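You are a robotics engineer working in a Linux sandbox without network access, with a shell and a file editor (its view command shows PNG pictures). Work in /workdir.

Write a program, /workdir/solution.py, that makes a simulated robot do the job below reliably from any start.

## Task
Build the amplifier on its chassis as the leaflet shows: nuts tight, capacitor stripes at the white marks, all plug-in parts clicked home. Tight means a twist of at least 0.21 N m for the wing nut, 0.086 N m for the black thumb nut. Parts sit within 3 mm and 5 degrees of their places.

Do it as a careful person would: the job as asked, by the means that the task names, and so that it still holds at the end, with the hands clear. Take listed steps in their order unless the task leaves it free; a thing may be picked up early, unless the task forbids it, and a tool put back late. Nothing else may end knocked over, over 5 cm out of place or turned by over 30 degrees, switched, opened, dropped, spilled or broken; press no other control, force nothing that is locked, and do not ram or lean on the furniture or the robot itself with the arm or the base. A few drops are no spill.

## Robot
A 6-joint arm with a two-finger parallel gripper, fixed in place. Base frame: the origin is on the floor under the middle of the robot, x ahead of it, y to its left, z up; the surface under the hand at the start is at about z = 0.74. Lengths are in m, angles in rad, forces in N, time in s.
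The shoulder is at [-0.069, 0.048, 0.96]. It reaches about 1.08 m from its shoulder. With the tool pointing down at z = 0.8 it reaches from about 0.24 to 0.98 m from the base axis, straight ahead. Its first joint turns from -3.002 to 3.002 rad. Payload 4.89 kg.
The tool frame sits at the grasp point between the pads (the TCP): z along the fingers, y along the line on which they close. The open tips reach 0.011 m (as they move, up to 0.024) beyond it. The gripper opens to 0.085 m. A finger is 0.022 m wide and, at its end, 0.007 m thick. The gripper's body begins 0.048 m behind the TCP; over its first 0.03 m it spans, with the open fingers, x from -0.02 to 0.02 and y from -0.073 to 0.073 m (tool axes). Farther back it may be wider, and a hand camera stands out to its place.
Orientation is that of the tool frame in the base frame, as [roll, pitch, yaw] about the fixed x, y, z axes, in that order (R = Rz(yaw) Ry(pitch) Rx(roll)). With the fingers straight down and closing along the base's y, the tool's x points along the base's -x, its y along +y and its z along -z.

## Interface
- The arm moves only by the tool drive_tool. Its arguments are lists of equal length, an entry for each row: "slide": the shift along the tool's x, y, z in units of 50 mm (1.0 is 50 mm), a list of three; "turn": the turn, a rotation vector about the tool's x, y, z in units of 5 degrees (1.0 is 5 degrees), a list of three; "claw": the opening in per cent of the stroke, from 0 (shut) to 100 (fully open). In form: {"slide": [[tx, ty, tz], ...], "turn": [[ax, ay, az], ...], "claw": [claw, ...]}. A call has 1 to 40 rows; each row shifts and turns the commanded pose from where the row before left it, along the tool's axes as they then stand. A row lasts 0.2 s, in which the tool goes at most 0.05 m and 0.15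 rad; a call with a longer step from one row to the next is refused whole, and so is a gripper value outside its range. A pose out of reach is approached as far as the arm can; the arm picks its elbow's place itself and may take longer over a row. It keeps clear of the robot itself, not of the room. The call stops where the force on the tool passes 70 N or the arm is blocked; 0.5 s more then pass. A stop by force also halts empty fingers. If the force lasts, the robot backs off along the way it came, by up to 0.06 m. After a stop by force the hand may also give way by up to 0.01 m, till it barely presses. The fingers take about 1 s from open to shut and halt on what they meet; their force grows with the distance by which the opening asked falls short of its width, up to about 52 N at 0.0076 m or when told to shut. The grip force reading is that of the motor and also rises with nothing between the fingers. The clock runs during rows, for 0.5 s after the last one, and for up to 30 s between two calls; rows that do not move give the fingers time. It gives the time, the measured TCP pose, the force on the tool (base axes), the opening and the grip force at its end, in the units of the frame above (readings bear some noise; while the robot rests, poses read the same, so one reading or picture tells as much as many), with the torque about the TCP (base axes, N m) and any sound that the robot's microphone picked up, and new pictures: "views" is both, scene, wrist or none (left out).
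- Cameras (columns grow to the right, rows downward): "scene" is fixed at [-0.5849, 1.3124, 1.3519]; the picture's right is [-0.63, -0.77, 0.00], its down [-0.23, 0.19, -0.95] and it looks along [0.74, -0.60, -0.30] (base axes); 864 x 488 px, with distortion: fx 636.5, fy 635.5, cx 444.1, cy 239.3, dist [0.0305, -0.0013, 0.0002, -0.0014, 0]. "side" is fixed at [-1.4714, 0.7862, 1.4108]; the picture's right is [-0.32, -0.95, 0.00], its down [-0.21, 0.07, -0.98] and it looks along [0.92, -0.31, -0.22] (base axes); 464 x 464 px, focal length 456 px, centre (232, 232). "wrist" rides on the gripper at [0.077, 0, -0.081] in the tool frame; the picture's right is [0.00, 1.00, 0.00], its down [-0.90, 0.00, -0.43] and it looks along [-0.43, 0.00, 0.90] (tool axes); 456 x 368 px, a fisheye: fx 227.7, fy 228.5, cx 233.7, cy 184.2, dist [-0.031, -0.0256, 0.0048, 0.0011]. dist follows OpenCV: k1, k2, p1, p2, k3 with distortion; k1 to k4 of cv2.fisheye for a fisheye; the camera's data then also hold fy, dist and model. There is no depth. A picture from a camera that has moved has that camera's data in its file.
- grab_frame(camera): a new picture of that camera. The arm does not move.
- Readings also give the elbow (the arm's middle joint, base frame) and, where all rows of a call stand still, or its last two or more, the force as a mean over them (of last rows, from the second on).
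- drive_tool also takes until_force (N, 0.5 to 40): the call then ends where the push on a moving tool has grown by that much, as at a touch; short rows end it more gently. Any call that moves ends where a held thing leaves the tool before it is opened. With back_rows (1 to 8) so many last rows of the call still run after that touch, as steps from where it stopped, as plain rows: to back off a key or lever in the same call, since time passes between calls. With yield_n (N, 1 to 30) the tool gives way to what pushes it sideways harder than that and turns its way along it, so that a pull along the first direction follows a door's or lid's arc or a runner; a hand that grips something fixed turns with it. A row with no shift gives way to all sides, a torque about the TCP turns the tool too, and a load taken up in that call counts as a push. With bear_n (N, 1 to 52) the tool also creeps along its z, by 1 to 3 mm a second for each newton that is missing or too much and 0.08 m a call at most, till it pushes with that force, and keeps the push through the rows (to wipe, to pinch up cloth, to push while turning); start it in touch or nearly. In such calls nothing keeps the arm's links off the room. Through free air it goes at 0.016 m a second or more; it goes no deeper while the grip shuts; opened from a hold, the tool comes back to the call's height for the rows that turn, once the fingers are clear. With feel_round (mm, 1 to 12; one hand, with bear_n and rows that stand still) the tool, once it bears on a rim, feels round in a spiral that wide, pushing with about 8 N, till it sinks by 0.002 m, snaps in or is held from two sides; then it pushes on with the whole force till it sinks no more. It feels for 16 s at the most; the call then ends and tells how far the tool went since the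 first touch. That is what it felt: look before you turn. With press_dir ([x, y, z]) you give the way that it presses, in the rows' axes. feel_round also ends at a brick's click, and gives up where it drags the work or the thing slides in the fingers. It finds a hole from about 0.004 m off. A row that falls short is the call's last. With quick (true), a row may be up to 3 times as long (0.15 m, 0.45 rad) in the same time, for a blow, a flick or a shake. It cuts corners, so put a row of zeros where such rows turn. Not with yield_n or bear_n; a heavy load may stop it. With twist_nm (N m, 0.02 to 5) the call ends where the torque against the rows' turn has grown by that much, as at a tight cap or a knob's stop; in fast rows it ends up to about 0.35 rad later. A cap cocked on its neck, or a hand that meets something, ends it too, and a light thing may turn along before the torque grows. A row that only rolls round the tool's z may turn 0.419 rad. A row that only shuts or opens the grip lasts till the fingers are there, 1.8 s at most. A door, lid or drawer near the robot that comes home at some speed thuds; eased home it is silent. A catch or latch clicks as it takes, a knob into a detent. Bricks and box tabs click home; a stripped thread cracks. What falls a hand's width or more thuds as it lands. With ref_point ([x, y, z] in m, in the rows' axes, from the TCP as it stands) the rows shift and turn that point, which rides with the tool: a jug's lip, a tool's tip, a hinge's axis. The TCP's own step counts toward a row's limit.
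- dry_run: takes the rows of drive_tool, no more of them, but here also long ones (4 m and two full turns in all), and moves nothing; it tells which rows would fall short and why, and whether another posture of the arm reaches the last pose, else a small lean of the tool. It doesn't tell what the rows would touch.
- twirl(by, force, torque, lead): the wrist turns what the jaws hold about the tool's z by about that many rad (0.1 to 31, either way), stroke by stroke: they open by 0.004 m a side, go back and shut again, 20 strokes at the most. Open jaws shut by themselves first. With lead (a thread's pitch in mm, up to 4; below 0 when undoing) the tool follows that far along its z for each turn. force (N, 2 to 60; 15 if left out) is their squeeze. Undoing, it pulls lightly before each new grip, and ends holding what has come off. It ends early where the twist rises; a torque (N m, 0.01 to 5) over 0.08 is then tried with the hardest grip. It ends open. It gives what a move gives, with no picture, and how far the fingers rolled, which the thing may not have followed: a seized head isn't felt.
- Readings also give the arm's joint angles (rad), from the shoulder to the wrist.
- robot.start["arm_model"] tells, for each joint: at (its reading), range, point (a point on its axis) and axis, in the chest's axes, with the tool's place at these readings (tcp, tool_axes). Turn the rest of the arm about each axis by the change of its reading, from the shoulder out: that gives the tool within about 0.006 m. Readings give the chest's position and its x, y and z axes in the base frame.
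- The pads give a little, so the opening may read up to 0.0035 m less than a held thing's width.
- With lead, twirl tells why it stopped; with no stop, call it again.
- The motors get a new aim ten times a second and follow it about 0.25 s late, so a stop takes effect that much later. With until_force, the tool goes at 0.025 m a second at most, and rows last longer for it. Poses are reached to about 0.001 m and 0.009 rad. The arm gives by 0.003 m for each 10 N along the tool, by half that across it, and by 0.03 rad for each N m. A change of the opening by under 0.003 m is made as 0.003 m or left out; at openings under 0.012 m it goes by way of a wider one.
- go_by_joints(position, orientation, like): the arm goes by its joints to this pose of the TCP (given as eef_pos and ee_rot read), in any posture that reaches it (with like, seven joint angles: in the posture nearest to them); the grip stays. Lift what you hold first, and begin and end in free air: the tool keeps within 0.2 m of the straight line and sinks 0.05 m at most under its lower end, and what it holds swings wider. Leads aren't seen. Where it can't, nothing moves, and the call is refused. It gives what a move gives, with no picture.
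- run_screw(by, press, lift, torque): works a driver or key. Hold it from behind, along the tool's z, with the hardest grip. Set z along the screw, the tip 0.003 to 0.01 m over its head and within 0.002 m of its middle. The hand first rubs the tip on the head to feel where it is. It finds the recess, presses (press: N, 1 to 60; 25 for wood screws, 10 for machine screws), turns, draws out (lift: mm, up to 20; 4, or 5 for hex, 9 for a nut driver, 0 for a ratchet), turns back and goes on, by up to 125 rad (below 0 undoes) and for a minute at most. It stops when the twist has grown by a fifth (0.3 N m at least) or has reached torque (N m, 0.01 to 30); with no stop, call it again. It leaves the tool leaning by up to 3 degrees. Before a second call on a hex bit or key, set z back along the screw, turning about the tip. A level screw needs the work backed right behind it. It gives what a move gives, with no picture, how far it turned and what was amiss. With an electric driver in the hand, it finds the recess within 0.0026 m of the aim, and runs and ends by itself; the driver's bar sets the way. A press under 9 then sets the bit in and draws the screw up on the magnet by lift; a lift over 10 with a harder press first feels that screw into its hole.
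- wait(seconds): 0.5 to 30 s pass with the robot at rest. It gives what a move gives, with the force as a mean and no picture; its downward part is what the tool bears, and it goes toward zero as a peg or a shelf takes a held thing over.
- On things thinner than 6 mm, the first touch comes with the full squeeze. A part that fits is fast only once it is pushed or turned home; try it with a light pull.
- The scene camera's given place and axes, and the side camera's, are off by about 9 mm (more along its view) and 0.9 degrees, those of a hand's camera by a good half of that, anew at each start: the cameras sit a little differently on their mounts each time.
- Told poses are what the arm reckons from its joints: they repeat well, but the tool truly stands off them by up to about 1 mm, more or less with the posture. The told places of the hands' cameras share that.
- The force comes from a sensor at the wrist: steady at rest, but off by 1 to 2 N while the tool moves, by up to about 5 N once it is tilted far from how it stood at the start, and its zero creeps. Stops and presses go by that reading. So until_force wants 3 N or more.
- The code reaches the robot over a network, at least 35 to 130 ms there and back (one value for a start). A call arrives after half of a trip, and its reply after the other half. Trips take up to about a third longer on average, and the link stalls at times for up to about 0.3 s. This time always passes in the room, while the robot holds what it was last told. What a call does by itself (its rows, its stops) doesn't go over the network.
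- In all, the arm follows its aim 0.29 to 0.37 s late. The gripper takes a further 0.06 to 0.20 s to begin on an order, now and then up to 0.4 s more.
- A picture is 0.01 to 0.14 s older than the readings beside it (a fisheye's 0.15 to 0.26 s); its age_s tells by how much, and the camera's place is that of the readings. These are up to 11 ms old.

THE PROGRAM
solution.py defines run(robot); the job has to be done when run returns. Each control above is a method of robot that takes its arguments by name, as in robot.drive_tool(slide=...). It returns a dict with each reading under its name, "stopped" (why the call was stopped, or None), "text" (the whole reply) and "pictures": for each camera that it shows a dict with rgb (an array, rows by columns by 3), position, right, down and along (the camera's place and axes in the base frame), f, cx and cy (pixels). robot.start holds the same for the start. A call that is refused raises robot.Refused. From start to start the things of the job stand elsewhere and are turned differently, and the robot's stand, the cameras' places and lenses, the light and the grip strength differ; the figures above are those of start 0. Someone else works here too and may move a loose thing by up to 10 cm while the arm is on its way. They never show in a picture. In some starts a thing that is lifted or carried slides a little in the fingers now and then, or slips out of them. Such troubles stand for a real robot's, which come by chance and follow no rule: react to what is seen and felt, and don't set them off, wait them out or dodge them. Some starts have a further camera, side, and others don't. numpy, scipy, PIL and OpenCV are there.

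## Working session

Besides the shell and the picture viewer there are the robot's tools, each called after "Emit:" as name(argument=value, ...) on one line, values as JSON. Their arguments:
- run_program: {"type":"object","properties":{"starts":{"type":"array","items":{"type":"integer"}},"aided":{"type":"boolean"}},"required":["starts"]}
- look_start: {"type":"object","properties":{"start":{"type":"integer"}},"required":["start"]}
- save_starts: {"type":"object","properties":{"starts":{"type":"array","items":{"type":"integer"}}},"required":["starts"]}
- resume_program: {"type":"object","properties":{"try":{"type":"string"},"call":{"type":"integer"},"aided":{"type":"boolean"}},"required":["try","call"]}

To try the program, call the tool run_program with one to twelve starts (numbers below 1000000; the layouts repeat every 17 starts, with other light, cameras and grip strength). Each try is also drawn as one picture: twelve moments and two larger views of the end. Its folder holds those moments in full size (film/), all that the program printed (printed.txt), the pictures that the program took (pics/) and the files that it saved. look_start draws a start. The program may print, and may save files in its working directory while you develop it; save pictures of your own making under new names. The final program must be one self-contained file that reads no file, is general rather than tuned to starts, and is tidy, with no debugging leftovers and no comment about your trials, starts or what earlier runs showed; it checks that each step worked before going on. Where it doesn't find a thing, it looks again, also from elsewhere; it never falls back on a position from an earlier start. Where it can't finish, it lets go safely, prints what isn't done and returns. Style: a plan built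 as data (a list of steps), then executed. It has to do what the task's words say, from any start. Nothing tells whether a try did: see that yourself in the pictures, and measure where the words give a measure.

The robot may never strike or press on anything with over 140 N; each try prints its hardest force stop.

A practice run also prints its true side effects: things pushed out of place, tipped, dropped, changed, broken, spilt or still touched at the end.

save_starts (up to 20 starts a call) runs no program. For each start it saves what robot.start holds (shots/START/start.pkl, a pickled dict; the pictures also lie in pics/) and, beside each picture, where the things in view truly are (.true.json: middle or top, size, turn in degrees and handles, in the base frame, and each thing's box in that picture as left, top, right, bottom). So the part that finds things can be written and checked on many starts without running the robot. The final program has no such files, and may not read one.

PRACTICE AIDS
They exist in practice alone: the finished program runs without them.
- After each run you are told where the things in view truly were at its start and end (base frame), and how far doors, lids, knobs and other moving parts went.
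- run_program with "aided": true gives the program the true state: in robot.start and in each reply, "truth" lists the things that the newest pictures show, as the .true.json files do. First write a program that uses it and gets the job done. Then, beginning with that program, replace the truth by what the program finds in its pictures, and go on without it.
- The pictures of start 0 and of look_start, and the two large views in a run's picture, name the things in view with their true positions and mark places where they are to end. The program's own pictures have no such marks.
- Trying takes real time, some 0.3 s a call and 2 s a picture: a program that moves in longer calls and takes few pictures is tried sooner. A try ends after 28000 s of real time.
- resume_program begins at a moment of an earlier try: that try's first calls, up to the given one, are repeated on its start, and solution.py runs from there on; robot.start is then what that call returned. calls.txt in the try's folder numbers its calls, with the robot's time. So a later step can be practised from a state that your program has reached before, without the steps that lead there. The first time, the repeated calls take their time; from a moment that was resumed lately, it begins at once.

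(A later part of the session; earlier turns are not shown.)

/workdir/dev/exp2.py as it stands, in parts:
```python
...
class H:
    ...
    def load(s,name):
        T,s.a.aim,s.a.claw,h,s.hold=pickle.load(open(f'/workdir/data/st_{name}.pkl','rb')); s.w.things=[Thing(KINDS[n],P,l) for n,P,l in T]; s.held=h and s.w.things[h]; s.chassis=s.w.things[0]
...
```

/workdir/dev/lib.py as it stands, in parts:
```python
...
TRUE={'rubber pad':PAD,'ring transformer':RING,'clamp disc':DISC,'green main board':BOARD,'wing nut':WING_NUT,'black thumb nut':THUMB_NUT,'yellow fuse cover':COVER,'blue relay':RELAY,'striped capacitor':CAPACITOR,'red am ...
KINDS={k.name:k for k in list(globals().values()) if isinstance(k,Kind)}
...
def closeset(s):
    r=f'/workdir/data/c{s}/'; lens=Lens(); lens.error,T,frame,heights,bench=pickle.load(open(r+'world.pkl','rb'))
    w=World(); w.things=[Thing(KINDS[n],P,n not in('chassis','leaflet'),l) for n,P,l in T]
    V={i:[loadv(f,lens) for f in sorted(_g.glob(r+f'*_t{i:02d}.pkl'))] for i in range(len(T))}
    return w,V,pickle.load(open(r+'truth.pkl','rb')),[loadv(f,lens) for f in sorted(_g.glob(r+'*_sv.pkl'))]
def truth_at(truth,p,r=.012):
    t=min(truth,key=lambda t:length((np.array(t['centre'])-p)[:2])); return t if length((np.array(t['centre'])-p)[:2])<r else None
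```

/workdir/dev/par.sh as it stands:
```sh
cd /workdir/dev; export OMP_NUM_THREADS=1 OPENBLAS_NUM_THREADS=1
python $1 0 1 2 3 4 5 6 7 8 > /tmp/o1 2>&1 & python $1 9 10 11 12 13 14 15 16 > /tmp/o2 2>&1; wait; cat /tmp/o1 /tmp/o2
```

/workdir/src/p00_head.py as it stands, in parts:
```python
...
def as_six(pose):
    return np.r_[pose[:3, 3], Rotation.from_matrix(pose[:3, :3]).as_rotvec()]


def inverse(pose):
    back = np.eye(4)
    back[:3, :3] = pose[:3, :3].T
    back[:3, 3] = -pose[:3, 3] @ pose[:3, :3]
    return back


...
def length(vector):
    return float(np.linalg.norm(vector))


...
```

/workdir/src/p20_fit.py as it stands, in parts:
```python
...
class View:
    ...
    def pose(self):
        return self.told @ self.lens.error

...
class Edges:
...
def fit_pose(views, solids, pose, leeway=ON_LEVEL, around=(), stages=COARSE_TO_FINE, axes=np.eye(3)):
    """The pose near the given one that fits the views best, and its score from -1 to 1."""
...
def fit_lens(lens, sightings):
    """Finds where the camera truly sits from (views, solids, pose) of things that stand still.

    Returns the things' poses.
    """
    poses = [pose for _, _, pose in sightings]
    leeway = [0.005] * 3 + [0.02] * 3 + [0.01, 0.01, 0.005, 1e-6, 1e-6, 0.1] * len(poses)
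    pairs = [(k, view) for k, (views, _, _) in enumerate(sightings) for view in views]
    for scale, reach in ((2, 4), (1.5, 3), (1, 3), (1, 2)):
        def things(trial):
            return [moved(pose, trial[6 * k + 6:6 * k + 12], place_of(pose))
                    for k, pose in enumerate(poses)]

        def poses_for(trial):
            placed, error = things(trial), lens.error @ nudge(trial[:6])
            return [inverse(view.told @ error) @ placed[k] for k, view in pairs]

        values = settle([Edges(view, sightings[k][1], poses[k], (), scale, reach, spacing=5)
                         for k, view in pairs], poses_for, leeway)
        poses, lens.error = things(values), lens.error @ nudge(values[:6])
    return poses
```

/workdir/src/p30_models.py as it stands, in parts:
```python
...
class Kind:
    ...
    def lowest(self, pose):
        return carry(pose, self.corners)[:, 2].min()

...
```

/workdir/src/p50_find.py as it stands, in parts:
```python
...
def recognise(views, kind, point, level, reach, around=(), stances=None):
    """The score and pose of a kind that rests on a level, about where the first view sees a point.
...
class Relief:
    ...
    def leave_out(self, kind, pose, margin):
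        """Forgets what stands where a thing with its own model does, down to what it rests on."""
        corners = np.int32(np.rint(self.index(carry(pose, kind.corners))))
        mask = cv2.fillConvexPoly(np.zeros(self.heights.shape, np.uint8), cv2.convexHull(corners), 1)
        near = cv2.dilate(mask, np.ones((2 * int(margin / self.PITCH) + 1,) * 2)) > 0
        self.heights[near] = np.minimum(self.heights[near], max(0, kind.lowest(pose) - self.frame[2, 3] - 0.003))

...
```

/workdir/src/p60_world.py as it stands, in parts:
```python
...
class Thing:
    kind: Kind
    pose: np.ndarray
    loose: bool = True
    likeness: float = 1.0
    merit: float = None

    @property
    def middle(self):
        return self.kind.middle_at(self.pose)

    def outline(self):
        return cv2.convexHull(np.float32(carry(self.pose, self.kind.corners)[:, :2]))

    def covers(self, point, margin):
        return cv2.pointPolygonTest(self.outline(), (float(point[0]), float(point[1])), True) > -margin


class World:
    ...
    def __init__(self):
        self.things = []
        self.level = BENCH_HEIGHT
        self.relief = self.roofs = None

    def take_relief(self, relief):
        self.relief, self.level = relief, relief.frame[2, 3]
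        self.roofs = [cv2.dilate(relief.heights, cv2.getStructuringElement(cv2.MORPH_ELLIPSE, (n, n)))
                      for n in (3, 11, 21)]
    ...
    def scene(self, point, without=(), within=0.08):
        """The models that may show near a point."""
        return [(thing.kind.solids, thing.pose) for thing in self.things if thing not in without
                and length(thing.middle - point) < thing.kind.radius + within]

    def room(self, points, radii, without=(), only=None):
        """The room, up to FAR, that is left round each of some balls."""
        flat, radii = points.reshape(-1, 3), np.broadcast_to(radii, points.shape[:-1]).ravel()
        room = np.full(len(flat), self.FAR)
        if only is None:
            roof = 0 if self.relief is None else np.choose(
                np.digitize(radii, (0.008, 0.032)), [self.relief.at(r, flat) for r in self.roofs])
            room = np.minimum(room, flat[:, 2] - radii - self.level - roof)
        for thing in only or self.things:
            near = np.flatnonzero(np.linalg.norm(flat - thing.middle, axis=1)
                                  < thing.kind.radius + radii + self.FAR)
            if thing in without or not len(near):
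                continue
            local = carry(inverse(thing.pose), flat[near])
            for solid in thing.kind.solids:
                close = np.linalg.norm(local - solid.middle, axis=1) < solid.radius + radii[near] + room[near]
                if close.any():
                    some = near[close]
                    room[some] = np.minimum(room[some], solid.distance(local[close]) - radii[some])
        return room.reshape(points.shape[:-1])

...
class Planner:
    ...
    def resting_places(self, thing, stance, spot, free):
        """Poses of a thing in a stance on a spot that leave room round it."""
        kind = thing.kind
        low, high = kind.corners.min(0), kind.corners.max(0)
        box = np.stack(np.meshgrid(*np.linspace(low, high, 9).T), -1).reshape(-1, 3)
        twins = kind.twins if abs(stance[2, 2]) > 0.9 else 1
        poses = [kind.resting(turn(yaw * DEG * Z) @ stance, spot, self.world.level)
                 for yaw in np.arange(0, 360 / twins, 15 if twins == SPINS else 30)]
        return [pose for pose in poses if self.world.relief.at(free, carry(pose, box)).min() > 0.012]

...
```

```bash
cd /workdir && python - <<'E'
import re
def sub(f,a,b,n=1):
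    s=open(f).read(); assert s.count(a)>=1,(f,a); open(f,'w').write(s.replace(a,b) if n==0 else s.replace(a,b,n))
sub('src/p20_fit.py','[0.01, 0.01, 0.005, 0.003, 0.003, 0.1]','[0.01, 0.01, 0.005, 1e-6, 1e-6, 0.1]')
sub('src/p50_find.py','max(0, kind.lowest(pose) - BENCH_HEIGHT - 0.003))','max(0, kind.lowest(pose) - self.frame[2, 3] - 0.003))')
sub('src/p60_world.py','''    loose: bool = True
    likeness: float = 1.0
''','''    loose: bool = True
    likeness: float = 1.0
    merit: float = None
''')
sub('src/p60_world.py','''        self.things = []
        self.relief = self.roofs = None

    def take_relief(self, relief):
        self.relief = relief
''','''        self.things = []
        self.level = BENCH_HEIGHT
        self.relief = self.roofs = None

    def take_relief(self, relief):
        self.relief, self.level = relief, relief.frame[2, 3]
''')
sub('src/p60_world.py','flat[:, 2] - radii - BENCH_HEIGHT - roof','flat[:, 2] - radii - self.level - roof')
sub('src/p60_world.py','@ stance, spot, BENCH_HEIGHT)','@ stance, spot, self.world.level)')
E
cat > dev/t_id.py <<'E'
from lib import *
TILTED=(0.01,0.01,0.004,0.15,0.15,0.3)
def identify(w,thing,views,level):
    around=w.scene(thing.middle,[thing]); found=[]
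    for kind in SMALL if thing.kind in SMALL else [thing.kind]:
        for rest,stance in itertools.product(kind.rests,kind.stances):
            l,P=recognise(views,kind,thing.middle,level+rest,.008,around,[stance])
            P,f=fit_pose(views,kind.solids,P,around=around); found.append((l+f,l,f,kind,P))
    m,l,f,kind,P=max(found,key=lambda x:x[0])
    P2,f2=fit_pose(views,kind.solids,P,TILTED,around,((3,4),(2,3),(1,3),(1,2)))
    return kind,l,f,f2,as_six(inverse(P)@P2),P,P2
out=[]
for s in [int(a)+17 for a in sys.argv[1:]]:
    w,V,truth,SV=closeset(s); level=w.things[0].pose[2,3]
    for i,t in enumerate(w.things):
        if not V[i]: continue
        views=V[i]; n=int(views[0].name[:3]); tr=truth_at(truth,t.middle)
        if tr and any(u['name']==tr['name'] and u['n']>=17 and u['n']<=n+2 and length(np.array(u['centre'])-tr['centre'])<.11 and u is not tr for u in truth): tr=dict(tr,name='MOVED')
        kind,*r=identify(w,t,views,level)
        out.append((s,i,kind.name,tr,r,t.likeness))
pickle.dump(out,open(f'/tmp/id{sys.argv[1]}.pkl','wb'))
E
time bash dev/par.sh t_id.py; cat > dev/t2.py <<'E'
from lib import *
R=pickle.load(open('/tmp/id0.pkl','rb'))+pickle.load(open('/tmp/id9.pkl','rb'))
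for name in KINDS:
    T=[r for r in R if r[2]==name and r[3] and TRUE.get(r[3]['name']) is KINDS[name]]; F=[r for r in R if r[2]==name and not any(r is t for t in T)]
    if T:
        m=np.array([[r[4][0],r[4][1],r[4][0]+r[4][1],r[4][2]-r[4][1],length(r[4][3][3:])/DEG] for r in T])
        print(f'{name:16s} n={len(T)} like {m[:,0].min():.2f}/{np.median(m[:,0]):.2f} fit {m[:,1].min():.2f}/{np.median(m[:,1]):.2f} sum',np.sort(m[:,2])[:3].round(2),f'{np.median(m[:,2]):.2f} gain',np.sort(m[:,3])[-3:].round(2),'deg',m[np.argsort(m[:,3])[-3:],4].round(0),'| false',sorted([(round(r[4][0]+r[4][1],2),round(r[4][2]-r[4][1],2),(r[3] or {}).get('name','')[:5]) for r in F])[-4:])
E
cd dev && python t2.py
```

```text
rubber pad       n=17 like 0.53/0.62 fit 0.47/0.64 sum [1.07 1.08 1.18] 1.25 gain [0.11 0.12 0.14] deg [1. 2. 2.] | false []
ring transformer n=16 like 0.60/0.63 fit 0.47/0.62 sum [1.1  1.12 1.16] 1.26 gain [0.12 0.15 0.23] deg [7. 5. 6.] | false [(np.float64(0.15), 0.01, 'MOVED')]
clamp disc       n=17 like 0.58/0.64 fit 0.33/0.56 sum [0.91 1.03 1.04] 1.21 gain [0.05 0.14 0.2 ] deg [1. 1. 1.] | false []
wing nut         n=17 like 0.35/0.56 fit 0.14/0.27 sum [0.53 0.67 0.67] 0.84 gain [0.12 0.13 0.19] deg [7. 2. 3.] | false [(np.float64(-0.19), 0.35, ''), (np.float64(-0.08), -0.03, ''), (np.float64(-0.01), 0.41, '')]
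main board       n=17 like 0.46/0.59 fit 0.31/0.53 sum [0.92 0.94 0.96] 1.12 gain [0.09 0.1  0.15] deg [0. 0. 0.] | false []
thumb nut        n=33 like 0.51/0.65 fit -0.03/0.59 sum [0.57 0.87 0.92] 1.21 gain [0.19 0.22 0.36] deg [1. 3. 3.] | false [(np.float64(0.58), -0.04, ''), (np.float64(0.6), 0.04, ''), (np.float64(0.71), 0.14, ''), (np.float64(0.73), -0.02, '')]
fuse             n=34 like 0.52/0.57 fit 0.07/0.29 sum [0.7  0.71 0.72] 0.85 gain [0.12 0.12 0.14] deg [1. 3. 1.] | false [(np.float64(-0.25), -0.06, ''), (np.float64(-0.1), -0.03, ''), (np.float64(0.18), 0.45, ''), (np.float64(0.36), 0.08, '')]
relay            n=17 like 0.46/0.58 fit 0.54/0.70 sum [1.12 1.14 1.15] 1.24 gain [0.1  0.17 0.19] deg [1. 1. 0.] | false []
fuse cover       n=17 like 0.57/0.65 fit 0.45/0.71 sum [1.06 1.08 1.2 ] 1.34 gain [0.08 0.11 0.17] deg [1. 1. 0.] | false []
capacitor        n=32 like 0.50/0.58 fit 0.11/0.56 sum [0.7  0.73 0.86] 1.12 gain [0.18 0.21 0.26] deg [0. 1. 1.] | false [(np.float64(0.92), -0.01, 'MOVED'), (np.float64(1.06), 0.03, 'MOVED')]
amplifier card   n=32 like 0.39/0.57 fit -0.32/0.27 sum [0.07 0.33 0.43] 0.85 gain [0.26 0.54 0.61] deg [ 1. 19. 12.] | false [(np.float64(-0.6), 0.31, 'MOVED'), (np.float64(0.1), 0.02, 'MOVED')]
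control board    n=17 like 0.39/0.44 fit 0.32/0.39 sum [0.76 0.77 0.78] 0.82 gain [0.03 0.03 0.06] deg [1. 1. 1.] | false []
grey knob        n=32 like 0.58/0.61 fit 0.23/0.59 sum [0.83 0.95 0.97] 1.21 gain [0.2  0.2  0.34] deg [1. 3. 1.] | false [(np.float64(0.19), 0.37, ''), (np.float64(1.15), 0.15, ''), (np.float64(1.21), 0.11, '')]
orange knob      n=6 like 0.70/0.72 fit 0.45/0.59 sum [1.15 1.23 1.31] 1.32 gain [0.08 0.11 0.16] deg [2. 2. 1.] | false [(np.float64(1.37), 0.1, ''), (np.float64(1.38), 0.06, ''), (np.float64(1.47), 0.06, ''), (np.float64(1.49), 0.06, '')]
real	2m37.089s
user	4m55.583s
sys	0m0.852s
```

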